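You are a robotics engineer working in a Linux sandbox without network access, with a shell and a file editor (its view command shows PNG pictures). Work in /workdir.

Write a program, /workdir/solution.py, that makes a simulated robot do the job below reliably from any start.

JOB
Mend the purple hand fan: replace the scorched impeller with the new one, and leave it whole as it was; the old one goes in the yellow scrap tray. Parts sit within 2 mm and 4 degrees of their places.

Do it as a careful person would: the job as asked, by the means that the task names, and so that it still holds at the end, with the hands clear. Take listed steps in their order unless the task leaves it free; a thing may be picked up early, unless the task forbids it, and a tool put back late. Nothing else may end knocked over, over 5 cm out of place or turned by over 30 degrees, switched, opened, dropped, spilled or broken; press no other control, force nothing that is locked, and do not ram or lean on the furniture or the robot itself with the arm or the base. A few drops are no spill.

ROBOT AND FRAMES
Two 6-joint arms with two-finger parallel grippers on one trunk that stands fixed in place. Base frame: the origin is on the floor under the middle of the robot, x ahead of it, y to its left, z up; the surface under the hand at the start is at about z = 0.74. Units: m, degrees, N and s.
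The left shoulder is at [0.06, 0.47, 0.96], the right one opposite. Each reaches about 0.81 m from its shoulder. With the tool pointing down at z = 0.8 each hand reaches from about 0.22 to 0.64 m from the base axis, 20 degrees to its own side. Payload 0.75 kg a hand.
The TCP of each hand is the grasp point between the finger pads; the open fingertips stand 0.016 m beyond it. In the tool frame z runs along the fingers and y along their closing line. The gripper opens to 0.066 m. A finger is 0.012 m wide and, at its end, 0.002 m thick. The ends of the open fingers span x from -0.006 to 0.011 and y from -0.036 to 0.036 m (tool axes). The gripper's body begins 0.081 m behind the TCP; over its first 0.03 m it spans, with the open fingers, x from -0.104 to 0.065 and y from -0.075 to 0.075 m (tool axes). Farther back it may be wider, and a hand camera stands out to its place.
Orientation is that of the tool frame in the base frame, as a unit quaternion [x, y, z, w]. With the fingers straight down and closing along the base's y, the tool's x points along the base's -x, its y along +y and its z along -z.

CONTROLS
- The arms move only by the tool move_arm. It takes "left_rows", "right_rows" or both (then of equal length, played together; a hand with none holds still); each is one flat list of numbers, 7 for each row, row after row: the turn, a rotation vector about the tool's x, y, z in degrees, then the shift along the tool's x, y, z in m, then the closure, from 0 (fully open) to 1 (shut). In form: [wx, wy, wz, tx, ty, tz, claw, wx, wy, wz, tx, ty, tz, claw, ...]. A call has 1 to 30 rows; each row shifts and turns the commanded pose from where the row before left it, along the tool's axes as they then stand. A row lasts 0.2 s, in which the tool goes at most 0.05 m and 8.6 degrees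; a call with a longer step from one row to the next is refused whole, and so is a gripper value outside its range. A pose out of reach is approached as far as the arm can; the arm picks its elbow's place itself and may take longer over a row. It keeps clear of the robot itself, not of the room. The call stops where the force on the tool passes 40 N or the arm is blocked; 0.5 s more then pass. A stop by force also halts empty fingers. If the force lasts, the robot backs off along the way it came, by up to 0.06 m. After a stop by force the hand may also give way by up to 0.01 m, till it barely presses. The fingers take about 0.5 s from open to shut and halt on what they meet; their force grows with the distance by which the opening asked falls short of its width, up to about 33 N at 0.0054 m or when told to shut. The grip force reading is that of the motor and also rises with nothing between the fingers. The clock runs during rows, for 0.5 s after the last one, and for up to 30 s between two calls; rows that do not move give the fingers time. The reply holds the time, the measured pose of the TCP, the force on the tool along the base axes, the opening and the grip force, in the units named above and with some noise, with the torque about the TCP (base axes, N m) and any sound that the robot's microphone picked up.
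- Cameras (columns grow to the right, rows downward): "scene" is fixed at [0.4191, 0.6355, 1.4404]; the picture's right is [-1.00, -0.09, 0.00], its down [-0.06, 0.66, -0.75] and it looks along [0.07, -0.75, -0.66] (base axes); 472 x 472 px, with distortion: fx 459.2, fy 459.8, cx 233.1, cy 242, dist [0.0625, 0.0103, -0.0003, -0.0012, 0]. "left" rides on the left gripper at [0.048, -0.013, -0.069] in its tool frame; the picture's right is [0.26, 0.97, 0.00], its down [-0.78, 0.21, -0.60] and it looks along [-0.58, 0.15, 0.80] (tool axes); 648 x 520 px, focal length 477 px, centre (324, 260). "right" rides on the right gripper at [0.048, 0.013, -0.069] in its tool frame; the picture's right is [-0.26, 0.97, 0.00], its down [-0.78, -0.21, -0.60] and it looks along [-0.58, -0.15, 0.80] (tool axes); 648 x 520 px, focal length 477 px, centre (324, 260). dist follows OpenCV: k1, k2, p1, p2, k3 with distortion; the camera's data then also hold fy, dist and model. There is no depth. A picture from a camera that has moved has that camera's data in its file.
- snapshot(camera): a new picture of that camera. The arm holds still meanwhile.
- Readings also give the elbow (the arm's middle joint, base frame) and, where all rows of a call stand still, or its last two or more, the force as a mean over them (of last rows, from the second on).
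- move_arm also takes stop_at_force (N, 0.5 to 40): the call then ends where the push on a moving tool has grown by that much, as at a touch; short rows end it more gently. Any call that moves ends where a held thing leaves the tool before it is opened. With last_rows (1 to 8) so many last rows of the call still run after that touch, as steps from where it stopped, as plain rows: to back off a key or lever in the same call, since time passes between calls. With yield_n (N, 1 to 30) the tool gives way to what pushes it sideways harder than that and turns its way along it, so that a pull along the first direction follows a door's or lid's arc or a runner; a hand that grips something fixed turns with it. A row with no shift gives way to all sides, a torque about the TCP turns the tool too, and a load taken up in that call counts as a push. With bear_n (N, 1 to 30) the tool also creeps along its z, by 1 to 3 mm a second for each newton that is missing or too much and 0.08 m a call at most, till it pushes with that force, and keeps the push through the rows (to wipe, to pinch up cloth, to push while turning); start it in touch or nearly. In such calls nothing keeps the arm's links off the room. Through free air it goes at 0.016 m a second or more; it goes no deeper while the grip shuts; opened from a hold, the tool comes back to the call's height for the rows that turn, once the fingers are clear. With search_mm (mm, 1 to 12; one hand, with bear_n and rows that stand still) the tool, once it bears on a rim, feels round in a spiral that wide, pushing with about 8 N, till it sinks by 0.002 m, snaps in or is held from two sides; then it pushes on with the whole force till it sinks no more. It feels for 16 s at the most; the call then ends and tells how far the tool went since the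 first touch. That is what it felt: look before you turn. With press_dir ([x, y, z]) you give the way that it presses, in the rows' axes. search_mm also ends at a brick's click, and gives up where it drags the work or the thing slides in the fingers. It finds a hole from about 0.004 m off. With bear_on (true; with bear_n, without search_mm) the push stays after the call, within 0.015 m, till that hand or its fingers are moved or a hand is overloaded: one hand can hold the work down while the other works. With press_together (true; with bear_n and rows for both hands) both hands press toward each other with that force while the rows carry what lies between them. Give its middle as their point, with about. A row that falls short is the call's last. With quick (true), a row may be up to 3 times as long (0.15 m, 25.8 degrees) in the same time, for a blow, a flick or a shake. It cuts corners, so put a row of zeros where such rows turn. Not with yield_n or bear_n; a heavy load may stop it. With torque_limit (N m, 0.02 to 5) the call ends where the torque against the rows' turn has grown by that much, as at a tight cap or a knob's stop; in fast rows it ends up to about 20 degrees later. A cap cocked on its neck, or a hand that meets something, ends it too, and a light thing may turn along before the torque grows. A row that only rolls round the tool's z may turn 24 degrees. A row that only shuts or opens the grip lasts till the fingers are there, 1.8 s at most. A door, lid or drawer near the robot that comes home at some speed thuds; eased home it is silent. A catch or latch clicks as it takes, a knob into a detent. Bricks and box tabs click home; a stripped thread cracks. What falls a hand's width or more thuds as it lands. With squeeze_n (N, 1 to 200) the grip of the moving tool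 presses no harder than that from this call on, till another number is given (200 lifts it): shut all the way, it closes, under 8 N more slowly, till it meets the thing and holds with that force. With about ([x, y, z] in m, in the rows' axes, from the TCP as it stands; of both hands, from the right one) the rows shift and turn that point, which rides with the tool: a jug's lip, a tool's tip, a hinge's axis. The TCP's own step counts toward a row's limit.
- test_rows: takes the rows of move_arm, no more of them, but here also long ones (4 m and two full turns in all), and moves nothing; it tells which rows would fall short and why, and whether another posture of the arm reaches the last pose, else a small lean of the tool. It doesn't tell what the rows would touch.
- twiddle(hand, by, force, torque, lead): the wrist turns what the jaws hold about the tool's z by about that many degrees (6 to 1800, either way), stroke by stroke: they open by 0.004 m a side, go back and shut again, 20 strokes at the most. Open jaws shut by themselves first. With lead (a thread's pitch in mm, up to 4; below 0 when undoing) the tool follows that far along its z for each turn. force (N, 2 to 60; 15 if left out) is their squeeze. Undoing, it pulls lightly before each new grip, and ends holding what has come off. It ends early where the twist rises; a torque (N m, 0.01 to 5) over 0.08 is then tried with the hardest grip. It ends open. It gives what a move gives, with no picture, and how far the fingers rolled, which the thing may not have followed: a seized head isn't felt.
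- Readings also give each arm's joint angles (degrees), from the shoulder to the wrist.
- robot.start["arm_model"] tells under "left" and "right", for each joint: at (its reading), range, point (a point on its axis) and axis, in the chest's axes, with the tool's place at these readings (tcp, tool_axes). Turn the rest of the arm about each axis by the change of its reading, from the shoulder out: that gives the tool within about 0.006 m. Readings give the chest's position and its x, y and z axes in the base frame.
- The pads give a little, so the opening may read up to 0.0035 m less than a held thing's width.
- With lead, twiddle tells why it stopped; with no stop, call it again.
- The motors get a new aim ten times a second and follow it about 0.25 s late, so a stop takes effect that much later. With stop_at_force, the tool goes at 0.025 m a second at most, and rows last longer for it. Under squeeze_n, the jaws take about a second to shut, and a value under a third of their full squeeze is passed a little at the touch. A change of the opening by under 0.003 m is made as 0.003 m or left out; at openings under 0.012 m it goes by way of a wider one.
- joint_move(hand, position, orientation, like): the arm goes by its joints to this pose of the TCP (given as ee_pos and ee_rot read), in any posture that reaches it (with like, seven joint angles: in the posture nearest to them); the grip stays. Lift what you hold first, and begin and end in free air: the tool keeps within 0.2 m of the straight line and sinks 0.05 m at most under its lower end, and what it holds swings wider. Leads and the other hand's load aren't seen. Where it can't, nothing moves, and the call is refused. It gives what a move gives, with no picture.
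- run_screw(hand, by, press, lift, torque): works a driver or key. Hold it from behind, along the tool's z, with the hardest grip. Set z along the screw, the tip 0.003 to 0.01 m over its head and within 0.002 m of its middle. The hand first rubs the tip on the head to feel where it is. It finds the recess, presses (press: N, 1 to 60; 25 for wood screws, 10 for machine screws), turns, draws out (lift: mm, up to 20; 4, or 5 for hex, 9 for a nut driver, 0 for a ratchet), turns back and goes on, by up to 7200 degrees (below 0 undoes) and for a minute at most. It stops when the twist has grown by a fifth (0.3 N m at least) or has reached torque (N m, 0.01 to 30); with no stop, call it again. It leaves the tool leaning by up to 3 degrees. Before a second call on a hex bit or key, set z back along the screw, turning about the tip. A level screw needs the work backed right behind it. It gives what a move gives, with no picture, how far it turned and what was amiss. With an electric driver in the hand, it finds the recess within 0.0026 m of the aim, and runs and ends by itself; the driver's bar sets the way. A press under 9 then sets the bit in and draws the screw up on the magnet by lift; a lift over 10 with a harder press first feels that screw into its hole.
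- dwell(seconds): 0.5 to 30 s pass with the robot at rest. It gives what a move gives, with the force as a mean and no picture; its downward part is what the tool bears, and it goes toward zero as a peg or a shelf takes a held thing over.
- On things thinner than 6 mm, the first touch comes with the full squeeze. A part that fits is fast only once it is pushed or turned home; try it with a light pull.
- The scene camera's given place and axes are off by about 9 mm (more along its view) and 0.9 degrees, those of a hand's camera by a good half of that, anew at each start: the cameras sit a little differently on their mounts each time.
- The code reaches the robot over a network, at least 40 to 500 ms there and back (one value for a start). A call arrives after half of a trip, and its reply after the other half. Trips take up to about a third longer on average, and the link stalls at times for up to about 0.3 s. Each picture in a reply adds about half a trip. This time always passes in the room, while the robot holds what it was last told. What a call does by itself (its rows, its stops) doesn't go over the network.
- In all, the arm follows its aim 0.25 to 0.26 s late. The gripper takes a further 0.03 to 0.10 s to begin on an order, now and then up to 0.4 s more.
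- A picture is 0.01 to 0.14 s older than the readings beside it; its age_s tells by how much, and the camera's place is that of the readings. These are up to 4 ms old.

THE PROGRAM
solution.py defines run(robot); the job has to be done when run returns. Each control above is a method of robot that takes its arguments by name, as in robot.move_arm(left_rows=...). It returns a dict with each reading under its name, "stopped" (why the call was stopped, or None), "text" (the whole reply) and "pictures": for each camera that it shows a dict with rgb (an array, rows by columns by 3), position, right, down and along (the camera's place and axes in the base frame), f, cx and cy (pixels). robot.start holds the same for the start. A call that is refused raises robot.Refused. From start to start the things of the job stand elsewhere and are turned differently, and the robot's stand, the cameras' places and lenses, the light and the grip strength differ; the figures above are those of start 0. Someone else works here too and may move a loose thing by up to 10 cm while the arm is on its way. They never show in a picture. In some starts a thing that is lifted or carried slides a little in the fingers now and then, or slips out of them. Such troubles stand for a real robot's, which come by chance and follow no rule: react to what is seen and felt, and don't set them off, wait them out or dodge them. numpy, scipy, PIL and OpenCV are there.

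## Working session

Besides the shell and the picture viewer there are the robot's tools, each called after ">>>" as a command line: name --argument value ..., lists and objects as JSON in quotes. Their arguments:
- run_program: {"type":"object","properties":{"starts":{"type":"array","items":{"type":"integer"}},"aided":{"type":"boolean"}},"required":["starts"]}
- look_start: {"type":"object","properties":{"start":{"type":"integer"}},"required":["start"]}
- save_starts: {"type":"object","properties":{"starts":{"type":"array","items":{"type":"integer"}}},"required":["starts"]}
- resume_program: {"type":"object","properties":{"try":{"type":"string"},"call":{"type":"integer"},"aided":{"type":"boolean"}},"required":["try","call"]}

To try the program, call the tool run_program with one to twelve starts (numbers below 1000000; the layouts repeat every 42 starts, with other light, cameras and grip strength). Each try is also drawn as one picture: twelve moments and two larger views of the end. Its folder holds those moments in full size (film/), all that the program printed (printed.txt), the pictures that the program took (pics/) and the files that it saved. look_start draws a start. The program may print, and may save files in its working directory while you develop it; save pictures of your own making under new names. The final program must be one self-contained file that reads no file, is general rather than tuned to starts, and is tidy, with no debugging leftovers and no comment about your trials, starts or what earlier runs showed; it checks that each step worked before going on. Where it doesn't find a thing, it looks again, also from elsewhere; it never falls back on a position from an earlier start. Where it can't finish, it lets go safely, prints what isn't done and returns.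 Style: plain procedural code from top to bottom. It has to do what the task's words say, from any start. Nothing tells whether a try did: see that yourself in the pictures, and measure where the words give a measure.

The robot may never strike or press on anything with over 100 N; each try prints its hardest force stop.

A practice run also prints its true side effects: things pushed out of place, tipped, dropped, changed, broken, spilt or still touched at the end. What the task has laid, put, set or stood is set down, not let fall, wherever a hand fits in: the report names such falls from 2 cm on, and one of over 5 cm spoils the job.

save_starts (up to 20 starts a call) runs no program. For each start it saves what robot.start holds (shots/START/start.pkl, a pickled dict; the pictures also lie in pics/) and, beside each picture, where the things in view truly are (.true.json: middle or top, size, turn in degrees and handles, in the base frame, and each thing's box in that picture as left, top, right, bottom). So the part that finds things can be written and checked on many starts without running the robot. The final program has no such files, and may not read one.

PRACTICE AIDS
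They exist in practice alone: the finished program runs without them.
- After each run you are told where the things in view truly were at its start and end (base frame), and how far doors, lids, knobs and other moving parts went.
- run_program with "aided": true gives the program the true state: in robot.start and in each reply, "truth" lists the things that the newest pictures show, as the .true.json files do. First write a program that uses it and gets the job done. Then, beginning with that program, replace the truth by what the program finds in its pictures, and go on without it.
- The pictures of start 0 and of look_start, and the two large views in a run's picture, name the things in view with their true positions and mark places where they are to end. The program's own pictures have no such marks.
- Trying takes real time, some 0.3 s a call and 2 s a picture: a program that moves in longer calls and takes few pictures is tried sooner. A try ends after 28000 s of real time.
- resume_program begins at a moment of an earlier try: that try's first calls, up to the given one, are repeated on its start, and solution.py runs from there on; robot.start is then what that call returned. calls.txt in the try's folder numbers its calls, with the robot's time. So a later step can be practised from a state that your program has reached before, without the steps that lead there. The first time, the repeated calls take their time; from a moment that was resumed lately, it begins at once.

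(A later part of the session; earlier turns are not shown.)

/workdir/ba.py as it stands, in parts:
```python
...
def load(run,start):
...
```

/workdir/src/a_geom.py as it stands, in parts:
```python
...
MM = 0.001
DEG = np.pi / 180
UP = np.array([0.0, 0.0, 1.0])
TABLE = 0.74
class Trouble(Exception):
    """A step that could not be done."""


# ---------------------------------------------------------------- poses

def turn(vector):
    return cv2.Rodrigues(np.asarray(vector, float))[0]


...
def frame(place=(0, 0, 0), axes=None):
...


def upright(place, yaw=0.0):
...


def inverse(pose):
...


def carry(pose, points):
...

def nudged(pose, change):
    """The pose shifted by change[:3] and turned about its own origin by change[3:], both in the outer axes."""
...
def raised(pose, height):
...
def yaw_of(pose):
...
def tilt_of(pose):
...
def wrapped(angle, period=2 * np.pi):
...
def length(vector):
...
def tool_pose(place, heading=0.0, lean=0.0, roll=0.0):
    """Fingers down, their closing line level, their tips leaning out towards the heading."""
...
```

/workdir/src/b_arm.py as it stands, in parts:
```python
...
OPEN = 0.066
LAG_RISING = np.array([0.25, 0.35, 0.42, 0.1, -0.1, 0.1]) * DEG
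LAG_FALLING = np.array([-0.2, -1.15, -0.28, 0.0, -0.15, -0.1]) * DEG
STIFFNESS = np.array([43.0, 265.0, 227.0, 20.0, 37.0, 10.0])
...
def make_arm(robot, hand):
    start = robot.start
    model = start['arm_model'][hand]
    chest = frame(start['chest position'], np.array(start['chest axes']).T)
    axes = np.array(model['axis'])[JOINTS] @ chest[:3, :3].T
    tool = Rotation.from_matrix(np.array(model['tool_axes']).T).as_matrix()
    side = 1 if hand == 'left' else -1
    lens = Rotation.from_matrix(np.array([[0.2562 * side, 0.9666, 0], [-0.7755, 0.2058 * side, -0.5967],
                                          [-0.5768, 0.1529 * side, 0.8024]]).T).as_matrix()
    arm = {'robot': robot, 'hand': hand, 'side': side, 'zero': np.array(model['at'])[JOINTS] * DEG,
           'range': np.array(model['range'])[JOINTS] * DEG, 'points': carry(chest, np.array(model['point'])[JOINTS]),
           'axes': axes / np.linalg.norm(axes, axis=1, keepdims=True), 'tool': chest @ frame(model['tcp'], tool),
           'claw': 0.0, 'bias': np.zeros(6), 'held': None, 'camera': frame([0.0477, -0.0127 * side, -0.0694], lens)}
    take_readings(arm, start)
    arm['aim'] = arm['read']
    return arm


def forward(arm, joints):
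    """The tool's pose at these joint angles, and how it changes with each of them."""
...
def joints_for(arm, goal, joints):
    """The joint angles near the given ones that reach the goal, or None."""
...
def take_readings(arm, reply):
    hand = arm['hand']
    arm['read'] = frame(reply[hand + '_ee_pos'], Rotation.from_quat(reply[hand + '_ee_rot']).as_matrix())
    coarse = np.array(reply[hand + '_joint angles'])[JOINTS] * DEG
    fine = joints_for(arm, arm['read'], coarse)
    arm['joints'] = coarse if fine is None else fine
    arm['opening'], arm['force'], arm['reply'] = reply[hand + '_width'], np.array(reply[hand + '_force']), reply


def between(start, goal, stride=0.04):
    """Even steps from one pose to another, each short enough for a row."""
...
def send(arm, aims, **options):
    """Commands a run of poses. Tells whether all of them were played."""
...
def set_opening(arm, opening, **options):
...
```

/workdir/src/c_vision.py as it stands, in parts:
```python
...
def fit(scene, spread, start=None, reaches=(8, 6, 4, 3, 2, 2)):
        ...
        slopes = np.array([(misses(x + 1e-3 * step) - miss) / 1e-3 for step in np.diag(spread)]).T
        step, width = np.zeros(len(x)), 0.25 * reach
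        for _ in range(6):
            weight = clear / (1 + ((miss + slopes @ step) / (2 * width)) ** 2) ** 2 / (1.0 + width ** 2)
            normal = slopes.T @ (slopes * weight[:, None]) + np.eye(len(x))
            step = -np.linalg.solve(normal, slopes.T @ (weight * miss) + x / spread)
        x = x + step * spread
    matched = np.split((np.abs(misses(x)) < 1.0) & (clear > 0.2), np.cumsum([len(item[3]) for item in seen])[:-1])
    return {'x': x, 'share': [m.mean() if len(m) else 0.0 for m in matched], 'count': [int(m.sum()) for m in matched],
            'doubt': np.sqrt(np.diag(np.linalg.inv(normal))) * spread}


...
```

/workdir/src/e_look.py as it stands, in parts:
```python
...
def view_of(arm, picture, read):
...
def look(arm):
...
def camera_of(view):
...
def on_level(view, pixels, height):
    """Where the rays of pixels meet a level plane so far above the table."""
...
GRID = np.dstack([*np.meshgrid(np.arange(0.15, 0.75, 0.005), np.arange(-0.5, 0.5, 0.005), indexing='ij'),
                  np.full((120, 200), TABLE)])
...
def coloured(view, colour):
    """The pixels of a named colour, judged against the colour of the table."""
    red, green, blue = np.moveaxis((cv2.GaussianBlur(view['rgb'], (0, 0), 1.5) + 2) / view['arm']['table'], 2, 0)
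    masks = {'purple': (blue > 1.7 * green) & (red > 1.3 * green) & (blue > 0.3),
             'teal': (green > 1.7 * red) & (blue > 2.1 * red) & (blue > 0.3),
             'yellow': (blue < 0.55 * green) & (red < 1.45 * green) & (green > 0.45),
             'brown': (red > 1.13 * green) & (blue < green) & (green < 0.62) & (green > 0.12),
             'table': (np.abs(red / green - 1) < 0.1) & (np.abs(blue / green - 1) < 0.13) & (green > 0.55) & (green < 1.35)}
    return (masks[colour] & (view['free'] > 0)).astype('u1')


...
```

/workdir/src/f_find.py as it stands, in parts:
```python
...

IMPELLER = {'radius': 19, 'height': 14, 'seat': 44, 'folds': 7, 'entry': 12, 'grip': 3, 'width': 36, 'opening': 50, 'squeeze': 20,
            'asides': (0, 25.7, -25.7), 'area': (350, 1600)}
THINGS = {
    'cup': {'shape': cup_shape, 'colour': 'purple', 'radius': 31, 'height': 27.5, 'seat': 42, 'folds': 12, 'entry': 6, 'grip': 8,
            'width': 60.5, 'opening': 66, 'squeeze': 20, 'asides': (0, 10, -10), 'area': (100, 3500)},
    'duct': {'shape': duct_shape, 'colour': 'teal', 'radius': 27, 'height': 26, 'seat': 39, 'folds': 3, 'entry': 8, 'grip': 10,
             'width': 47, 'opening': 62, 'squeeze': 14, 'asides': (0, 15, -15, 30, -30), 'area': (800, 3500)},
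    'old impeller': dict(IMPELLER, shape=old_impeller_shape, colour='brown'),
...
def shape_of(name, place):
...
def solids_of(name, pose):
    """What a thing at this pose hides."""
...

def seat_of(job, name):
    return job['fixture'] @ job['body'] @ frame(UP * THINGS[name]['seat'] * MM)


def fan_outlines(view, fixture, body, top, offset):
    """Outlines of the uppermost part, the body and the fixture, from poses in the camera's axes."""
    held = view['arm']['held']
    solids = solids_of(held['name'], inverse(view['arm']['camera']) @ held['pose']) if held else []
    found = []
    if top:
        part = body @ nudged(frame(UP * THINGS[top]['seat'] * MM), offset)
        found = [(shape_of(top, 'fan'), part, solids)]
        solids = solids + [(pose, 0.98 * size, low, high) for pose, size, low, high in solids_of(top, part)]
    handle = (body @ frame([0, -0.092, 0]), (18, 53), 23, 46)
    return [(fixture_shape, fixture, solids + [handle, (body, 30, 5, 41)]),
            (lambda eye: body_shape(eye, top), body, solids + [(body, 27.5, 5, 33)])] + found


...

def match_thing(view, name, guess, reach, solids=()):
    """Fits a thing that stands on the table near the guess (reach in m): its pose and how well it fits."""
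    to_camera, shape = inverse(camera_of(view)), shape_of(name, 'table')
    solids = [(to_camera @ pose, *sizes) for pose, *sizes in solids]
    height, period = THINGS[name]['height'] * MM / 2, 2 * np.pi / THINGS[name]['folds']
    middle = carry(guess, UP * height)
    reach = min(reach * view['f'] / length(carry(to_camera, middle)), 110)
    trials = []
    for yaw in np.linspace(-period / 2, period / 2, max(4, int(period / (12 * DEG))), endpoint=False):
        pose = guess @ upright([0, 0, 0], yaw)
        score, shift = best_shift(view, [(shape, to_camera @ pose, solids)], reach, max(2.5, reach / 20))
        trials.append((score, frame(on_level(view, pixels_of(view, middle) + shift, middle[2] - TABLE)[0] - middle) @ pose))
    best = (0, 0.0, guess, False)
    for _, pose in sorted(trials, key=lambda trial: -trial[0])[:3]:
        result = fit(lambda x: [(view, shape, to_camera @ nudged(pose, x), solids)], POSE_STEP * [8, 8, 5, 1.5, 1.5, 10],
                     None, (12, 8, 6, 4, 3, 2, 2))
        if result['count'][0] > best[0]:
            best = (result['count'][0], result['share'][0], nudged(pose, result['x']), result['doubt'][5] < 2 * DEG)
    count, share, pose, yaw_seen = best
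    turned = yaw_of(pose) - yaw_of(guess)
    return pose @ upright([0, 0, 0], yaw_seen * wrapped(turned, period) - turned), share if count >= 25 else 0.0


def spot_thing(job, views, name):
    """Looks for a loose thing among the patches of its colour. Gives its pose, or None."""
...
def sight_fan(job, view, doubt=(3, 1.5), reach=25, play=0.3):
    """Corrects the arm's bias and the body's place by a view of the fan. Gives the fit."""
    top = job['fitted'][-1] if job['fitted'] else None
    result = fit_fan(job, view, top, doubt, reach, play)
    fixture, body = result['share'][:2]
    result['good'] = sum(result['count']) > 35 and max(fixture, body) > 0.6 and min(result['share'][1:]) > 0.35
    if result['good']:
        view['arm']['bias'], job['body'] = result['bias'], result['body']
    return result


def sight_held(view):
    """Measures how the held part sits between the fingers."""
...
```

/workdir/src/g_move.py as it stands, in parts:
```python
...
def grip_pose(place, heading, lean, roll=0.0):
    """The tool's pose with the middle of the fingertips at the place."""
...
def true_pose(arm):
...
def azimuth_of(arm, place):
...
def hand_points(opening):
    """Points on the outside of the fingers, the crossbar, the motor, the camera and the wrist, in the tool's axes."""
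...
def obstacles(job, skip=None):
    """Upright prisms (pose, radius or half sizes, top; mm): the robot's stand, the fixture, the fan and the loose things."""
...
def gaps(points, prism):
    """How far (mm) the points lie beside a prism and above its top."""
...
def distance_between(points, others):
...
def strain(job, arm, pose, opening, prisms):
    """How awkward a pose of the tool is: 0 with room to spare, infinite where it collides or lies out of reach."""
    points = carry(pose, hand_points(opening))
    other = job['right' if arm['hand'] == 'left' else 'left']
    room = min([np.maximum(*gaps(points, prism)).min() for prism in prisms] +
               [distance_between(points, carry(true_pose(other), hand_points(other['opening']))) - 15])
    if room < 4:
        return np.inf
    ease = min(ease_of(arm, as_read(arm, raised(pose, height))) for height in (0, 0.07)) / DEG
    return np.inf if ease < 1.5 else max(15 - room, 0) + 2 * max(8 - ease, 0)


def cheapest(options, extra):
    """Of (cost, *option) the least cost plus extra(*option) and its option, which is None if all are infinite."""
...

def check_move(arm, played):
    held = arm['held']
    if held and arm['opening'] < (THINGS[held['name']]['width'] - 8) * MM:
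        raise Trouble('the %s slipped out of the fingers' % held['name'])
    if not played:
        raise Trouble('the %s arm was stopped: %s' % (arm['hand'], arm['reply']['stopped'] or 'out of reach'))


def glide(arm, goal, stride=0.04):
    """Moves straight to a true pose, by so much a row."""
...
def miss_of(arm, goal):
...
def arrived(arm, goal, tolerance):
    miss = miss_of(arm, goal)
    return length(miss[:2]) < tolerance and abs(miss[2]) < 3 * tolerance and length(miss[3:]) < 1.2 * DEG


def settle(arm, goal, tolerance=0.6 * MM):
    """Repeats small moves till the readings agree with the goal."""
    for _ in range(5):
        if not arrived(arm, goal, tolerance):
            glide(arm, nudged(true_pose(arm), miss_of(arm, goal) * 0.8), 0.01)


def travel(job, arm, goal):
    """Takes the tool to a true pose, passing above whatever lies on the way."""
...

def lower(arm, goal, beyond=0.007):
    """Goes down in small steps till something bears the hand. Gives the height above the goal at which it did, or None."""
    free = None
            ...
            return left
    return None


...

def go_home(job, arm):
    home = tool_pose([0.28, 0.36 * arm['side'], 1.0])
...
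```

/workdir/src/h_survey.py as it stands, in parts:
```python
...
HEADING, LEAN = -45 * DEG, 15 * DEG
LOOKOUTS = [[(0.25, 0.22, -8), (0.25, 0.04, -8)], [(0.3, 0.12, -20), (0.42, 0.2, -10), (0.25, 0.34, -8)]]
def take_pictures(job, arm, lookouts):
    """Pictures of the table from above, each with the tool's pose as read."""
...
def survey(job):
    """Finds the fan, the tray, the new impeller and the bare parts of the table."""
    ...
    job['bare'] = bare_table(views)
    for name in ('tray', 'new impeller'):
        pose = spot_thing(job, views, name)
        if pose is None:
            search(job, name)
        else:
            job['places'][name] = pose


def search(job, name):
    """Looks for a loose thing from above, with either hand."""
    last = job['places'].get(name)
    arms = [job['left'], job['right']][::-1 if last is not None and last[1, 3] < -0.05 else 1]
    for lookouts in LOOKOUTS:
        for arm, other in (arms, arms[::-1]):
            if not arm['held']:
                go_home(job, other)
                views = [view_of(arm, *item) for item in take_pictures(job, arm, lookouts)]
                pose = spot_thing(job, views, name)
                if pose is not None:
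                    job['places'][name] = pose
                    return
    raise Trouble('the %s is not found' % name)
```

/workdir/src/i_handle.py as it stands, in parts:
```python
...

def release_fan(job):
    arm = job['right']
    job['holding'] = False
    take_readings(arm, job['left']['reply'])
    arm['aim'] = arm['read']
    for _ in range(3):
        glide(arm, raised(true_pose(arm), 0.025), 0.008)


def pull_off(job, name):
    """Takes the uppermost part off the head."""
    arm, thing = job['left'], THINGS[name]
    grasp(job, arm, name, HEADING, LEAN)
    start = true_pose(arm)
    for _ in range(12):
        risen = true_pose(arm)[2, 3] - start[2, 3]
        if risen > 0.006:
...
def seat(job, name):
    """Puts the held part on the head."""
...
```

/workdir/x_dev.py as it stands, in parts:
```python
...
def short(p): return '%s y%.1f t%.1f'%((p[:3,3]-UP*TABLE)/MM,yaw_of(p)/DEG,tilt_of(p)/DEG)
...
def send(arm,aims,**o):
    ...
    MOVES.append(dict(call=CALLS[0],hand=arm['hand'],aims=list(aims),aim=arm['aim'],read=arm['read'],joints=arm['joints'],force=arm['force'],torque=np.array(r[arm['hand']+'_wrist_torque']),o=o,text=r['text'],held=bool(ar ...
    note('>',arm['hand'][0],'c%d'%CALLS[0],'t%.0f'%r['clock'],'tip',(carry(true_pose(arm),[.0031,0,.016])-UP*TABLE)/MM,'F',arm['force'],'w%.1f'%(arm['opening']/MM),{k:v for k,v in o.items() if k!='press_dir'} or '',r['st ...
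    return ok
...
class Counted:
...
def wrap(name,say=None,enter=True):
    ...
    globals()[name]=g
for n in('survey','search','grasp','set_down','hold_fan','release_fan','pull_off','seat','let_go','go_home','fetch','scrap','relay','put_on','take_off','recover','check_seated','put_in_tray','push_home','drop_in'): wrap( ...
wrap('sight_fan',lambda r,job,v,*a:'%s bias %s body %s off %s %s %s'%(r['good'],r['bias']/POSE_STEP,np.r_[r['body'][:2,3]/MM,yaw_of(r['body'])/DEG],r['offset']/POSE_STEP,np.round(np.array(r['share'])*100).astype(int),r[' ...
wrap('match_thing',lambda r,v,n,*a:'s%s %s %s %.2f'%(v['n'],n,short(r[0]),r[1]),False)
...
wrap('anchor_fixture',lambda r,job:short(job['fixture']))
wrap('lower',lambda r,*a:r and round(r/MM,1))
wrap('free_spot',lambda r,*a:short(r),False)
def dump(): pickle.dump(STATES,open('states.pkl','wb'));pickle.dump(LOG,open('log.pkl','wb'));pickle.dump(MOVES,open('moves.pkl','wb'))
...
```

```bash
cd /workdir && python3 - <<'EOF'
def sub(p,*pairs):
    s=open(p).read()
    for a,b in pairs:
        assert a in s,(p,a)
        s=s.replace(a,b)
    open(p,'w').write(s)
sub('src/a_geom.py',('''    """A step that could not be done."""
''','''    """A step that could not be done."""
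'''),('''

# ---------------------------------------------------------------- poses''','''

# ---------------------------------------------------------------- poses'''))
sub('src/b_arm.py',("'claw': 0.0, 'bias': np.zeros(6), 'held': None, 'camera'","'claw': 0.0, 'bias': np.zeros(6), 'held': None, 'heard': '', 'pushing': 0.0,\n           'camera'"),
("""np.array(reply[hand + '_force']), reply
""","""np.array(reply[hand + '_force']), reply
    arm['heard'] += ' '.join(row for row in reply.get('text', '').splitlines() if row.startswith('heard'))
"""),("            arm['aim'] = arm['read']\n            return False","            arm['aim'], arm['pushing'] = arm['read'], 0.0\n            return False"),
("[0.25, 0.35, 0.42,","[0.25, 0.28, 0.42,"))
s=open('src/b_arm.py').read()
s+='''

def push(arm, force):
    """Offsets the joints' aims so that the tool bears straight down with this force more than at the touch."""
    change = (arm['pushing'] - force) * forward(arm, arm['joints'])[1][2] / STIFFNESS
    joints = joints_for(arm, arm['aim'], arm['joints'])
    if joints is None:
        raise Trouble('the %s arm is stretched too far to push' % arm['hand'])
    aim, arm['pushing'] = forward(arm, joints + change)[0], force
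    return send(arm, between(arm['aim'], aim, 0.003) + [aim] * 2)
'''
open('src/b_arm.py','w').write(s)
sub('src/c_vision.py',("""'count': [int(m.sum()) for m in matched],
            'doubt'""","""'count': [int(m.sum()) for m in matched],
            'total': [len(m) for m in matched], 'doubt'"""))
sub('src/e_look.py',("(blue < green) & (green < 0.62)","(blue < green) & (blue > 0.45 * green) & (green < 0.62)"))
sub('src/f_find.py',("'entry': 12, 'grip': 3, 'width': 36, 'opening': 50, 'squeeze': 20,","'entry': 10, 'grip': 3, 'width': 34.5, 'opening': 50, 'squeeze': 28,"),
("'width': 60.5, 'opening': 66, 'squeeze': 20","'width': 60, 'opening': 66, 'squeeze': 28"),("'squeeze': 14","'squeeze': 20"),
("""    fixture, body = result['share'][:2]
    result['good'] = sum(result['count']) > 35 and max(fixture, body) > 0.6 and min(result['share'][1:]) > 0.35
""","""    shares = [share for share, total in zip(result['share'][1:], result['total'][1:]) if total >= 15]
    result['good'] = sum(result['count']) > 35 and max(result['share'][:2]) > 0.6 and min(shares, default=1) > 0.35
"""),
("""    held = view['arm']['held']
    solids = solids_of(held['name'], inverse(view['arm']['camera']) @ held['pose']) if held else []
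    found = []
""","""    solids, found = held_solids(view['arm']), []
"""),
('''def seat_of(''','''def held_solids(arm):
    """What the part in the hand hides, in the camera's axes."""
    return solids_of(arm['held']['name'], inverse(arm['camera']) @ arm['held']['pose']) if arm['held'] else []


def seat_of('''),
("def match_thing(view, name, guess, reach, solids=()):","def match_thing(view, name, guess, reach):"),
("""    to_camera, shape = inverse(camera_of(view)), shape_of(name, 'table')
    solids = [(to_camera @ pose, *sizes) for pose, *sizes in solids]
""","""    to_camera, shape, solids = inverse(camera_of(view)), shape_of(name, 'table'), held_solids(view['arm'])
"""))
s=open('src/g_move.py').read()
a=s.index('def lower(');b=s.index('def go_home')
s=s[:a]+'''def lower(arm, goal, heights):
    """Goes down by these heights above the goal (mm) till something bears the hand. Gives the height of that, or None."""
    free, last = None, -miss_of(arm, goal)[2] / MM
    for height in heights:
        glide(arm, raised(goal, height * MM), max((last - height) / 4, 1) * MM)
        last, force = -miss_of(arm, goal)[2] / MM, arm['force'][2]
        free = np.clip(force, 2, 4) if free is None else free
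        if force > free + 3.5 or (last > height + 3 and force > free + 1.5):
            return last
    return None


'''+s[b:]
s=s.replace('''    return length(miss[:2]) < tolerance and abs(miss[2]) < 3 * tolerance and length(miss[3:]) < 1.2 * DEG''','''    return length(miss[:2]) < tolerance and abs(miss[2]) < 1.5 * tolerance and length(miss[3:]) < 1.5 * DEG''')
s=s.replace("def settle(arm, goal, tolerance=0.6 * MM):","def settle(arm, goal, tolerance):")
s=s.replace('''def check_move(arm, played):
    held = arm['held']
    if held and arm['opening'] < (THINGS[held['name']]['width'] - 8) * MM:
        raise Trouble('the %s slipped out of the fingers' % held['name'])
''','''def slipped(arm):
    return arm['held'] is not None and arm['opening'] < (THINGS[arm['held']['name']]['width'] - 10) * MM


def check_move(arm, played):
    if slipped(arm):
        raise Trouble('the %s slipped out of the fingers' % arm['held']['name'])
''')
s=s.replace('''    other = job['right' if arm['hand'] == 'left' else 'left']
    room = min([np.maximum(*gaps(points, prism)).min() for prism in prisms] +
               [distance_between(points, carry(true_pose(other), hand_points(other['opening']))) - 15])
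''','''    room = min(np.maximum(*gaps(points, prism)).min() for prism in prisms)
    if arm is job['left'] and job['right']['pushing']:
        room = min(room, distance_between(points, carry(true_pose(job['right']), hand_points(0))) - 15)
''')
s+='''

def release_fan(job):
    arm = job['right']
    if arm['pushing']:
        push(arm, 0.0)
        glide(arm, raised(true_pose(arm), 0.04), 0.008)
        go_home(job, arm)
        set_opening(arm, OPEN)


def make_way(job, arm):
    """Takes the other hand away from the table."""
    release_fan(job)
    go_home(job, job['right' if arm is job['left'] else 'left'])
'''
open('src/g_move.py','w').write(s)
s=open('src/h_survey.py').read()
a=s.index("    for name in ('tray', 'new impeller'):")
s=s[:a]+'''    for name in ('tray', 'new impeller'):
        if not note_thing(job, views, name) and not search(job, name):
            raise Trouble('the %s is not found' % name)


def note_thing(job, views, name):
    pose = spot_thing(job, views, name)
    if pose is not None:
        job['places'][name] = pose
    return pose is not None


def search(job, name):
    """Looks for a loose thing from above, with either hand, and notes where the others are now."""
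    last = job['places'].get(name)
    arms = [job['left'], job['right']][::-1 if last is not None and last[1, 3] < -0.05 else 1]
    for lookouts in LOOKOUTS:
        for arm in arms:
            if not arm['held']:
                make_way(job, arm)
                views = [view_of(arm, *item) for item in take_pictures(job, arm, lookouts)]
                for other in set(job['places']) - {name}:
                    note_thing(job, views, other)
                if note_thing(job, views, name):
                    return True
    return False


def look_at(job, arm, place, distance):
    """Looks at a place from about this distance, past whatever the hand holds."""
    prisms, ray = obstacles(job), turn([17 * DEG * bool(arm['held']), 0, 0]) @ UP
    options = []
    for lean in range(0, 41, 5):
        for aside in (0, -20, 20):
            for stretch in (1, 1.25, 1.5):
                tool = tool_pose([0, 0, 0], azimuth_of(arm, place) + aside * DEG, lean * DEG)
                pose = frame(place - carry(tool @ arm['camera'], ray * distance * stretch)) @ tool
                options.append((abs(lean - 10) / 3 + abs(aside) / 10 + 20 * (stretch - 1), pose))
    _, best = cheapest(options, lambda pose: strain(job, arm, raised(pose, -0.015), arm['opening'], prisms))
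    if best is not None:
        travel(job, arm, best[0])
    return look(arm)


def locate(job, name, arm=None):
    """Makes sure where a loose thing is now: first from near by, then all over the table."""
    for _ in range(2):
        place = job['places'][name][:3, 3]
        left, right = (length((place - job[hand]['points'][0])[:2]) for hand in ('left', 'right'))
        eye = arm or job['left' if left < max(right, 0.65) else 'right']
        make_way(job, eye)
        view = look_at(job, eye, np.r_[place[:2], TABLE + 0.012], 0.2 if name == 'tray' else 0.17)
        pose, share = match_thing(view, name, upright([*place[:2], TABLE], yaw_of(job['places'][name])), 0.025)
        if share > 0.6:
            job['places'][name] = pose
            return
        if not note_thing(job, [view], name) and not search(job, name):
            break
    raise Trouble('the %s is not found' % name)
'''
open('src/h_survey.py','w').write(s)
EOF
cat > src/i_plan.py <<'EOF'


# ---------------------------------------------------------------- choosing grips and places

def grip_on(name, pose, heading, lean):
    """The tool's pose for gripping a part that stands at this pose; the heading counts from the part's own axes."""
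    return grip_pose(carry(pose, UP * THINGS[name]['grip'] * MM), yaw_of(pose) + heading, lean)


def held_with(name, heading, lean):
    """The part's pose in the tool's axes under such a grip."""
    return inverse(grip_on(name, np.eye(4), heading, lean))


def heading_in(held):
    """The tool's heading in the axes of the part that it holds."""
    return yaw_of(inverse(held) @ tool_pose([0, 0, 0]))


def fitting_grip(job, name, pose):
    """The left hand's best grip on a part at this pose that also suits the head: its cost and (arm, heading, lean)."""
    arm, thing, prisms = job['left'], THINGS[name], obstacles(job, name)
    opening, period = thing['opening'] * MM, 2 * np.pi / thing['folds']
    azimuth = azimuth_of(arm, pose[:3, 3]) - yaw_of(pose)
    options = []
    for aside in thing['asides']:
        for k in range(thing['folds']):
            heading = HEADING + aside * DEG
            askew = abs(wrapped(heading + k * period - azimuth)) / DEG
            options += [(abs(aside) / 6 + abs(lean - 15) / 3 + askew / 10, heading + k * period, heading, lean * DEG)
                        for lean in range(0, 31, 5) if askew < 70]
    cost, best = cheapest(options, lambda there, here, lean: strain(job, arm, grip_on(name, pose, there, lean), opening, prisms) +
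                          strain(job, arm, grip_on(name, seat_of(job, name), here, lean), opening, prisms[:1]))
    return cost, best and (arm, best[0], best[2])


def tray_place(job, arm, held):
    """How this hand best lays the impeller that it holds so into the tray: the cost and the tool's pose."""
    tray, part = job['places']['tray'], held
    tray = upright([*tray[:2, 3], TABLE + np.clip(tray[2, 3] - TABLE, -0.006, 0.006)], yaw_of(tray))
    prisms = [prism for prism in obstacles(job, 'old impeller') if prism[1] != THINGS['tray']['radius']]
    prisms += [(tray @ frame([x * MM, y * MM, 0]), size, 25) for sign in (1, -1)
               for x, y, size in ((sign * 71, 0, (20, 76)), (0, sign * 56, (91, 20)))]
    azimuth, options = azimuth_of(arm, tray[:3, 3]), []
    for x in (-22, -11, 0, 11, 22):
        for y in (-8, 0, 8):
            for aside in (0, -15, 15, -30, 30):
                for tip in (0, 10, 20):
                    place = carry(tray, np.array([x, y, 4 + 0.33 * tip]) * MM)
                    pose = upright(place, azimuth + aside * DEG) @ frame(axes=turn([0, -tip * DEG, 0]) @ turn(-UP * heading_in(part)))
                    options.append((abs(x) / 8 + abs(y) / 3 + abs(aside) / 15 + tip / 2.5, pose @ inverse(part)))
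    cost, best = cheapest(options, lambda pose: strain(job, arm, pose, 0.042, prisms))
    return cost, best and best[0]


def table_grips(job, name, pose, onward):
    """The best grip by either hand on a part at this pose, counting onward(arm, held): its cost and (arm, heading, lean)."""
    prisms, opening = obstacles(job, name), THINGS[name]['opening'] * MM
    options = []
    for arm in (job['left'], job['right']):
        azimuth = azimuth_of(arm, pose[:3, 3]) - yaw_of(pose)
        for lean in np.arange(0, 46, 5) * DEG:
            cost, best = cheapest([(abs(aside) / 10, azimuth + aside * DEG) for aside in range(-60, 61, 10)],
                                  lambda heading: strain(job, arm, grip_on(name, pose, heading, lean), opening, prisms))
            if best:
                options.append((cost + abs(lean / DEG - 15) / 3, arm, best[0], lean))
    return cheapest(options, lambda arm, heading, lean: onward(arm, held_with(name, heading, lean)))


def free_spot(job, arm, name, held, taker, suits=lambda pose: 0.0):
    """Where on the bare table this hand best sets down a part that it holds so, for the taker: the cost and the pose."""
    thing, prisms = THINGS[name], obstacles(job, name)
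    cells = GRID[::3, ::3].reshape(-1, 3)
    bare = job['bare'][::3, ::3].ravel() - thing['radius']
    clear = np.min([gaps(cells, prism)[0] for prism in prisms], axis=0) - thing['radius']
    own, other = (np.linalg.norm((cells - each['points'][0])[:, :2], axis=1) for each in (arm, taker))
    lean = tilt_of(inverse(held) @ tool_pose([0, 0, 0])) / DEG
    costs = np.linalg.norm((cells - job['fixture'][:3, 3])[:, :2], axis=1) / 0.03 + np.maximum(other - 0.58, 0) / 0.006
    costs += np.maximum(25 - bare, 0) / 2 + np.maximum(35 - clear, 0) / 2
    usable = (bare > 8) & (clear > 12) & (costs < 30) & (own < 0.6 + 0.003 * lean) & (own > 0.2 + 0.01 * lean)
    options = [(cost + abs(aside) / 10, upright(cell, azimuth_of(arm, cell) + aside * DEG - heading_in(held)))
               for cell, cost in zip(cells[usable], costs[usable]) for aside in (0, -25, 25)]

    def extra(pose):
        cost = strain(job, arm, pose @ inverse(held), thing['opening'] * MM, prisms)
        return cost + suits(pose) if cost < np.inf else cost

    cost, best = cheapest(options, extra)
    return cost, best and best[0]


def holding_pose(job):
    """The right tool's pose on the handle that leaves the left hand room at the head."""
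    arm, prisms = job['right'], obstacles(job)
    place = carry(job['fixture'], np.array([0, -72, 47]) * MM)
    working = np.vstack([carry(raised(grip_on('cup', seat_of(job, 'cup'), HEADING, LEAN), height), hand_points(OPEN))
                         for height in (0, 0.025, 0.05, 0.075)])
    options = [(abs(lean - 40) / 2 + abs(heading - 80) / 5, grip_pose(place, heading * DEG, lean * DEG, roll * DEG))
               for heading in range(40, 121, 10) for lean in range(20, 51, 5) for roll in (90, -90)]
    _, best = cheapest(options, lambda pose: strain(job, arm, raised(pose, 0.012), 0, prisms) +
                       2 * max(45 - distance_between(carry(pose, hand_points(0)), working), 0))
    if best is None:
        raise Trouble('the right hand cannot reach the handle')
    return best[0]
EOF
rm src/i_handle.py; cat > src/j_handle.py <<'EOF'


# ---------------------------------------------------------------- handling the parts

def sight_part(job, arm, name):
    """Looks at a part under the hand, on the fan or on the table, and gives its pose."""
    view = look(arm)
    if name in job['fitted']:
        result = sight_fan(job, view, play=0.3 if name in job['tight'] else 1.0)
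        if not result['good']:
            raise Trouble('the %s is not seen on the fan' % name)
        return seat_of(job, name) @ nudged(np.eye(4), result['offset'])
    last = job['places'][name]
    pose, share = match_thing(view, name, upright([*last[:2, 3], TABLE], yaw_of(last)), 0.02)
    if share < 0.55:
        raise Trouble('the %s is not where it was' % name)
    job['places'][name] = pose
    return pose


def grasp(job, name, arm, heading, lean):
    """Brings the open fingers over a part, centres them by sight, goes down and shuts them."""
    thing = THINGS[name]
    hover = thing['height'] - thing['grip'] + 10
    set_opening(arm, thing['opening'] * MM)
    pose = seat_of(job, name) if name in job['fitted'] else job['places'][name]
    travel(job, arm, raised(grip_on(name, pose, heading, lean), (hover + 12) * MM))
    for _ in range(4):
        pose = sight_part(job, arm, name)
        grip = grip_on(name, pose, heading, lean)
        if arrived(arm, raised(grip, hover * MM), 3 * MM):
            break
        glide(arm, raised(grip, hover * MM), 0.006)
    settle(arm, raised(grip, hover * MM), 1.3 * MM)
    if lower(arm, grip, [hover - 14, (hover - 14) / 2, 0.5]) is not None and miss_of(arm, grip)[2] < -3 * MM:
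        raise Trouble('the fingers are stopped on the way down to the %s' % name)
    settle(arm, grip, 1.6 * MM)
    set_opening(arm, 0, squeeze_n=thing['squeeze'])
    if abs(arm['opening'] / MM - thing['width']) > 4.5:
        raise Trouble('the fingers did not close on the %s' % name)
    arm['held'] = {'name': name, 'pose': inverse(true_pose(arm)) @ pose}


def check_held(arm):
    """Looks at the part in the hand and gives the view."""
    view = look(arm)
    if not sight_held(view):
        raise Trouble('the %s does not sit well in the fingers' % arm['held']['name'])
    return view


def pick_up(job, name, arm, heading, lean):
    make_way(job, arm)
    grasp(job, name, arm, heading, lean)
    del job['places'][name]
    glide(arm, raised(true_pose(arm), 0.02), 0.004)
    check_held(arm)


def let_go(arm, opening=None):
    """Opens the fingers and draws them straight up."""
    thing, arm['held'] = THINGS[arm['held']['name']], None
    start = true_pose(arm)
    set_opening(arm, opening or thing['opening'] * MM)
    glide(arm, raised(start, (thing['height'] - thing['grip'] + 20) * MM), 0.004)


def set_down(job, arm, pose):
    """Stands the held part on the table."""
    name = arm['held']['name']
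    if pose is None:
        raise Trouble('there is no free place for the %s' % name)
    travel(job, arm, raised(pose @ inverse(arm['held']['pose']), 0.032))
    sight_held(look(arm))
    height = lower(arm, pose @ inverse(arm['held']['pose']), [22, 13, *np.arange(7, -13, -2.5)])
    if height is None or height > 9:
        job['bare'][np.linalg.norm(GRID - pose[:3, 3], axis=2) < 0.05] = 0
        raise Trouble('the %s does not come to rest on the table' % name)
    job['places'][name] = upright(pose[:3, 3], yaw_of(pose))
    let_go(arm)
    sight_part(job, arm, name)


def park(job, arm):
    set_down(job, arm, free_spot(job, arm, arm['held']['name'], arm['held']['pose'], arm)[1])


def hold_fan(job):
    """Presses the handle down with the shut right hand, so that tight parts can be pulled off the head."""
    arm, pose = job['right'], holding_pose(job)
    make_way(job, arm)
    set_opening(arm, 0, squeeze_n=20)
    travel(job, arm, raised(pose, 0.025))
    settle(arm, raised(pose, 0.02), 2.5 * MM)
    if lower(arm, pose, np.arange(8, -15, -2.5)) is None:
        raise Trouble('the right hand does not feel the handle')
    for force in (8, 12, 16, 20):
        if arm['force'][2] < 17:
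            check_move(arm, push(arm, force))
    if arm['force'][2] < 12 or length(miss_of(arm, pose)[:3]) > 0.015:
        raise Trouble('the right hand does not bear on the handle')


def head_height(job):
    """How high (mm) the uppermost part or the motor's shaft stands."""
    return max([51] + [THINGS[name]['seat'] + THINGS[name]['height'] for name in job['fitted']])


def pull_off(job, name):
    """Takes the uppermost part off the head."""
    arm = job['left']
    if name in job['tight'] and not job['right']['pushing']:
        hold_fan(job)
    arm['heard'] = ''
    grasp(job, name, arm, HEADING, LEAN)
    start = true_pose(arm)
    for _ in range(12):
        risen = -miss_of(arm, start)[2]
        if 'pop' in arm['heard']:
            job['tight'].discard(name)
        if name not in job['tight'] or risen > 0.008 or arm['force'][2] < -25:
            break
        glide(arm, raised(start, risen + 0.003), 0.0015)
    if name in job['tight']:
        glide(arm, start, 0.002)
        let_go(arm)
        release_fan(job)
        raise Trouble('the %s does not come off' % name)
    glide(arm, raised(start, 0.01), 0.002)
    job['fitted'].pop()
    glide(arm, raised(start, (head_height(job) + 10 - THINGS[name]['seat']) * MM), 0.003)
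    if not sight_fan(job, check_held(arm))['good']:
        raise Trouble('the fan is not seen in its fixture')


def insert(job, name):
    """Lowers the held part on to its seat, aligning it by sight."""
    arm, thing = job['left'], THINGS[name]

    def goal_at(yaw):
        return seat_of(job, name) @ upright([0, 0, 0], yaw) @ inverse(arm['held']['pose'])

    yaws = np.arange(thing['folds']) * 2 * np.pi / thing['folds']
    _, best = cheapest([(abs(wrapped(yaw + heading_in(arm['held']['pose']) - HEADING)) / (6 * DEG), yaw) for yaw in yaws],
                       lambda yaw: strain(job, arm, goal_at(yaw), arm['opening'], obstacles(job)[:1]))
    if best is None:
        raise Trouble('the %s cannot be seated with this grip' % name)
    above = head_height(job) + 10 - thing['seat']
    travel(job, arm, raised(goal_at(best[0]), (above + 4) * MM))
    for _ in range(4):
        for height in (above - 4, thing['entry']):
            if not sight_fan(job, check_held(arm), (2, 1), 15)['good']:
                raise Trouble('the head is not seen under the %s' % name)
            goal = goal_at(best[0])
            glide(arm, raised(goal, height * MM), 0.003)
            settle(arm, raised(goal, height * MM), (1.0 if height == thing['entry'] else 2.0) * MM)
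        height = lower(arm, goal, [thing['entry'] - 4, *np.arange(2, -7, -2)])
        if height is not None and height > 3:
            glide(arm, raised(goal, (height - 3) * MM), 0.001)
            height = -miss_of(arm, goal)[2] / MM
        if height is not None and height <= 3:
            return
        glide(arm, raised(goal, above * MM), 0.003)
    raise Trouble('the %s does not go on' % name)


def press_home(arm):
    """Pushes straight down, harder and harder, till the part under the hand snaps in, and eases off again."""
    start = true_pose(arm)
    for force in range(4, 29, 3):
        if 'snap' in arm['heard'] or arm['force'][2] > 27 or miss_of(arm, start)[2] > 0.005 or not push(arm, force):
            break
    push(arm, 0.0)


def press_top(job, name):
    """Presses on the middle of a part that lies loose on its seat."""
    arm = job['left']
    top = grip_pose(carry(seat_of(job, name), UP * THINGS[name]['height'] * MM), HEADING, LEAN)
    set_opening(arm, 0, squeeze_n=20)
    travel(job, arm, raised(top, 0.02))
    settle(arm, raised(top, 0.012), MM)
    if lower(arm, top, np.arange(6, -7, -2)) is not None:
        press_home(arm)
    glide(arm, raised(top, 0.02), 0.004)
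    set_opening(arm, OPEN)


def sits_well(job, name):
    """Looks at the uppermost part: whether it is in its place on the head."""
    arm = job['left']
    travel(job, arm, raised(grip_on(name, seat_of(job, name), HEADING, LEAN), (THINGS[name]['height'] + 15) * MM))
    result = sight_fan(job, look(arm), play=2.0)
    offset = result['offset']
    return result['good'] and result['share'][2] > 0.6 and length(offset[:3]) < 1.8 * MM and length(offset[3:5]) < 3 * DEG


def lay_in_tray(job, arm, pose):
    """Lowers the held old impeller into the tray and sees that it lies there."""
    travel(job, arm, raised(pose, 0.036))
    settle(arm, raised(pose, 0.032), 2 * MM)
    height = lower(arm, pose, [24, 15, *np.arange(8, -13, -2.5)])
    if height is None or height > 12:
        raise Trouble('the old impeller does not come to rest in the tray')
    job['places']['old impeller'] = upright(job['places']['tray'][:3, 3])
    let_go(arm, 0.042)
    if not seen_in_tray(job, arm):
        raise Trouble('the old impeller is not seen in the tray')


def seen_in_tray(job, arm):
    tray = job['places']['tray']
    set_opening(arm, OPEN)
    view = look_at(job, arm, np.r_[tray[:2, 3], TABLE + 0.012], 0.22)
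    seen, share = match_thing(view, 'tray', tray, 0.025)
    points = carry(inverse(seen), on_level(view, np.argwhere(coloured(view, 'brown'))[:, ::-1], seen[2, 3] - TABLE + 0.014))
    inside = (np.abs(points[:, :2]) < [0.051, 0.036]).all(1)
    scale = view['f'] * MM / length(camera_of(view)[:3, 3] - seen[:3, 3])
    if share > 0.5 and inside.sum() / scale ** 2 > 150:
        job['scrapped'] = True
        job['places'].pop('old impeller', None)
    return job['scrapped']
EOF
cat > src/k_steps.py <<'EOF'


# ---------------------------------------------------------------- the steps of the job

def holder_of(job, name):
    return next((job[hand] for hand in ('left', 'right') if job[hand]['held'] and job[hand]['held']['name'] == name), None)


def take_off(job, name):
    """Takes a part off the head and stands it on the table."""
    if name in job['fitted']:
        pull_off(job, name)
    if holder_of(job, name):
        park(job, job['left'])


def scrap(job, name):
    """Takes the old impeller off the shaft and lays it in the tray, by way of the table where the tray is far."""
    if name in job['fitted']:
        pull_off(job, name)
    release_fan(job)
    for _ in range(3):
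        if job['scrapped']:
            return
        arm = holder_of(job, name)
        if arm is None:
            locate(job, name)
            _, grip = table_grips(job, name, job['places'][name], lambda arm, held: tray_place(job, arm, held)[0])
            if grip is None:
                raise Trouble('neither hand can take the old impeller to the tray')
            arm = grip[0]
            pick_up(job, name, *grip)
        if tray_place(job, arm, arm['held']['pose'])[0] < 45:
            locate(job, 'tray', arm)
            check_held(arm)
            cost, pose = tray_place(job, arm, arm['held']['pose'])
            if cost < 50:
                lay_in_tray(job, arm, pose)
                return
        taker = min(job['left'], job['right'], key=lambda each: length(each['points'][0] - job['places']['tray'][:3, 3]))
        set_down(job, arm, free_spot(job, arm, name, arm['held']['pose'], taker, lambda pose: table_grips(
            job, name, pose, lambda arm, held: tray_place(job, arm, held)[0])[0])[1])
    raise Trouble('the tray is out of reach')


def fetch(job, name):
    """Takes a part from the table into the left hand, after bringing it nearer where it lies awkwardly."""
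    def better_spot(arm, held):
        return free_spot(job, arm, name, held, job['left'], lambda pose: fitting_grip(job, name, pose)[0])

    for patience in (20, 35, 60):
        locate(job, name)
        cost, grip = fitting_grip(job, name, job['places'][name])
        relay = table_grips(job, name, job['places'][name], lambda arm, held: better_spot(arm, held)[0])[1] \
            if cost > patience else None
        if relay is None:
            break
        pick_up(job, name, *relay)
        set_down(job, relay[0], better_spot(relay[0], relay[0]['held']['pose'])[1])
    if grip is None or relay is not None:
        raise Trouble('the %s is out of reach' % name)
    pick_up(job, name, *grip)


def put_on(job, name):
    """Puts a part on the head and presses it home, unless it is the duct, which only rests there."""
    arm = job['left']
    if name in job['fitted']:
        if sits_well(job, name) and (name == 'duct' or name in job['tight']):
            return
        if name in job['tight']:
            raise Trouble('the %s is not seen in its place' % name)
        pull_off(job, name)
    else:
        if holder_of(job, name):
            park(job, holder_of(job, name))
        fetch(job, name)
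    arm['heard'] = ''
    insert(job, name)
    job['fitted'].append(name)
    if name != 'duct':
        press_home(arm)
    let_go(arm)
    if name != 'duct' and 'snap' not in arm['heard']:
        press_top(job, name)
    if 'snap' in arm['heard']:
        job['tight'].add(name)
    if not sits_well(job, name) or (name != 'duct' and name not in job['tight']):
        raise Trouble('the %s does not sit in its place' % name)


def recover(job, name):
    """After a step went wrong: frees the hands, lifts them and notes where a lost part may be."""
    for arm in (job['left'], job['right']):
        if arm is job['right'] and arm['pushing']:
            continue
        if arm['pushing']:
            push(arm, 0.0)
        if arm['held'] and (slipped(arm) or name in job['fitted']):
            if name not in job['fitted']:
                job['places'][name] = upright([*true_pose(arm)[:2, 3], TABLE], yaw_of(true_pose(arm) @ arm['held']['pose']))
            arm['held'] = None
        pose = true_pose(arm)
        if not arm['held'] and arm is job['left'] and name in THINGS:
            set_opening(arm, max(THINGS[name]['opening'] * MM, arm['opening']))
        if pose[2, 3] < TABLE + 0.11:
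            glide(arm, raised(pose, TABLE + 0.11 - pose[2, 3]), 0.006)
        if not arm['held']:
            set_opening(arm, OPEN)


def attempt(job, step, name):
    """Does a step, beginning it anew where it goes wrong. Tells whether it got done."""
    for tried in range(6):
        try:
            if tried:
                recover(job, name)
            step(job, name)
            return True
        except (Trouble, job['left']['robot'].Refused) as trouble:
            print('Trouble:', trouble)
    return False


def withdraw(job, name):
    """Sets down whatever is held and takes both hands clear."""
    if job['fixture'] is not None:
        release_fan(job)
        for arm in (job['left'], job['right']):
            if arm['held']:
                park(job, arm)
    for arm in (job['left'], job['right']):
        go_home(job, arm)


STEPS = [(lambda job, name: survey(job), 'table', 'survey the table'),
         (take_off, 'cup', 'take off the rear cup'),
         (take_off, 'duct', 'take off the air duct'),
         (scrap, 'old impeller', 'put the scorched impeller in the tray'),
         (put_on, 'new impeller', 'fit the new impeller'),
         (put_on, 'duct', 'put back the air duct'),
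         (put_on, 'cup', 'put back the rear cup')]


def run(robot):
    job = {'left': make_arm(robot, 'left'), 'right': make_arm(robot, 'right'), 'fixture': None, 'body': np.eye(4),
           'fitted': ['old impeller', 'duct', 'cup'], 'tight': {'old impeller', 'cup'}, 'places': {}, 'scrapped': False}
    for done, (step, name, _) in enumerate(STEPS):
        if not attempt(job, step, name):
            print('Not done:', '; '.join(words for _, _, words in STEPS[done:]))
            attempt(job, recover, name)
            break
    else:
        print('The fan is mended and the scorched impeller lies in the tray.')
    attempt(job, withdraw, name)
EOF
python3 - <<'EOF'
p='/workdir/x_dev.py';s=open(p).read()
a=s.index("for n in('survey'");b=s.index("wrap('sight_fan'")
s=s[:a]+"""for n in('survey','search','locate','grasp','pick_up','set_down','hold_fan','pull_off','insert','press_home','press_top','let_go','fetch','scrap','put_on','take_off','recover','lay_in_tray','withdraw'): wrap(n)
wrap('sits_well',lambda r,*a:r,False);wrap('seen_in_tray',lambda r,*a:r,False)
STEPS=[(globals().get(f.__name__,f),n,w) for f,n,w in STEPS]
_attempt=attempt
def attempt(job,*a):
    global JOB
    JOB=job;return _attempt(job,*a)
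_run=run
def run(robot):
    try: _run(Counted(robot))
    finally: dump()
"""+s[b:]
s=s.replace("wrap('lower',lambda r,*a:r and round(r/MM,1))","wrap('lower',lambda r,*a:r and round(r,1))").replace("wrap('free_spot',lambda r,*a:short(r),False)","wrap('table_grips',lambda r,*a:(round(r[0],1),r[1] and (r[1][0]['hand'],round(r[1][1]/DEG),round(r[1][2]/DEG))),False)")
s=s.replace("'F',arm['force'],","'F',arm['force'],'R%.0f'%r['right_force'][2] if arm['hand']=='left' and JOB['right']['pushing'] else '',")
open(p,'w').write(s)
EOF
./build.sh x_dev.py
cat > t10.py <<'EOF'
# offline planning over the saved layouts
from dev import *
import json,time
def truth(s):
    T={}
    for f in glob.glob(f'/workdir/pics/*.true.json')+glob.glob(f'/workdir/shots/{s}/pics/*.true.json'):
        if f'/shots/{s}/' not in f: continue
        d=json.load(open(f))
        for t in (d if isinstance(d,list) else d['things']):
            if 'centre' in t or 'middle' in t: T[t['name']]=t
    return T
if __name__=='__main__':
    print(glob.glob('/workdir/shots/3/**',recursive=True));T=truth(3);print(T.keys());print(T['yellow scrap tray'],T.get('hand fan leaflet'))
EOF
python3 t10.py
```

```text
['/workdir/shots/3/', '/workdir/shots/3/start.pkl', '/workdir/shots/3/pics', '/workdir/shots/3/pics/000_scene.png', '/workdir/shots/3/pics/000_left.json', '/workdir/shots/3/pics/000_left.png', '/workdir/shots/3/pics/000_scene.json', '/workdir/shots/3/pics/000_scene.true.json', '/workdir/shots/3/pics/000_right.true.json', '/workdir/shots/3/pics/000_right.png', '/workdir/shots/3/pics/000_left.true.json', '/workdir/shots/3/pics/000_right.json']
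dict_keys(['air duct', 'new impeller', 'rear cup', 'scorched impeller', 'rejected hand fan', 'yellow scrap tray'])
{'name': 'yellow scrap tray', 'centre': [0.52, -0.005, 0.752], 'size': [0.11, 0.08, 0.025], 'yaw': -90.0, 'tilt': 0, 'foot_top_z': [0.74, 0.765], 'box': [0, 97, 55, 132]} None
```

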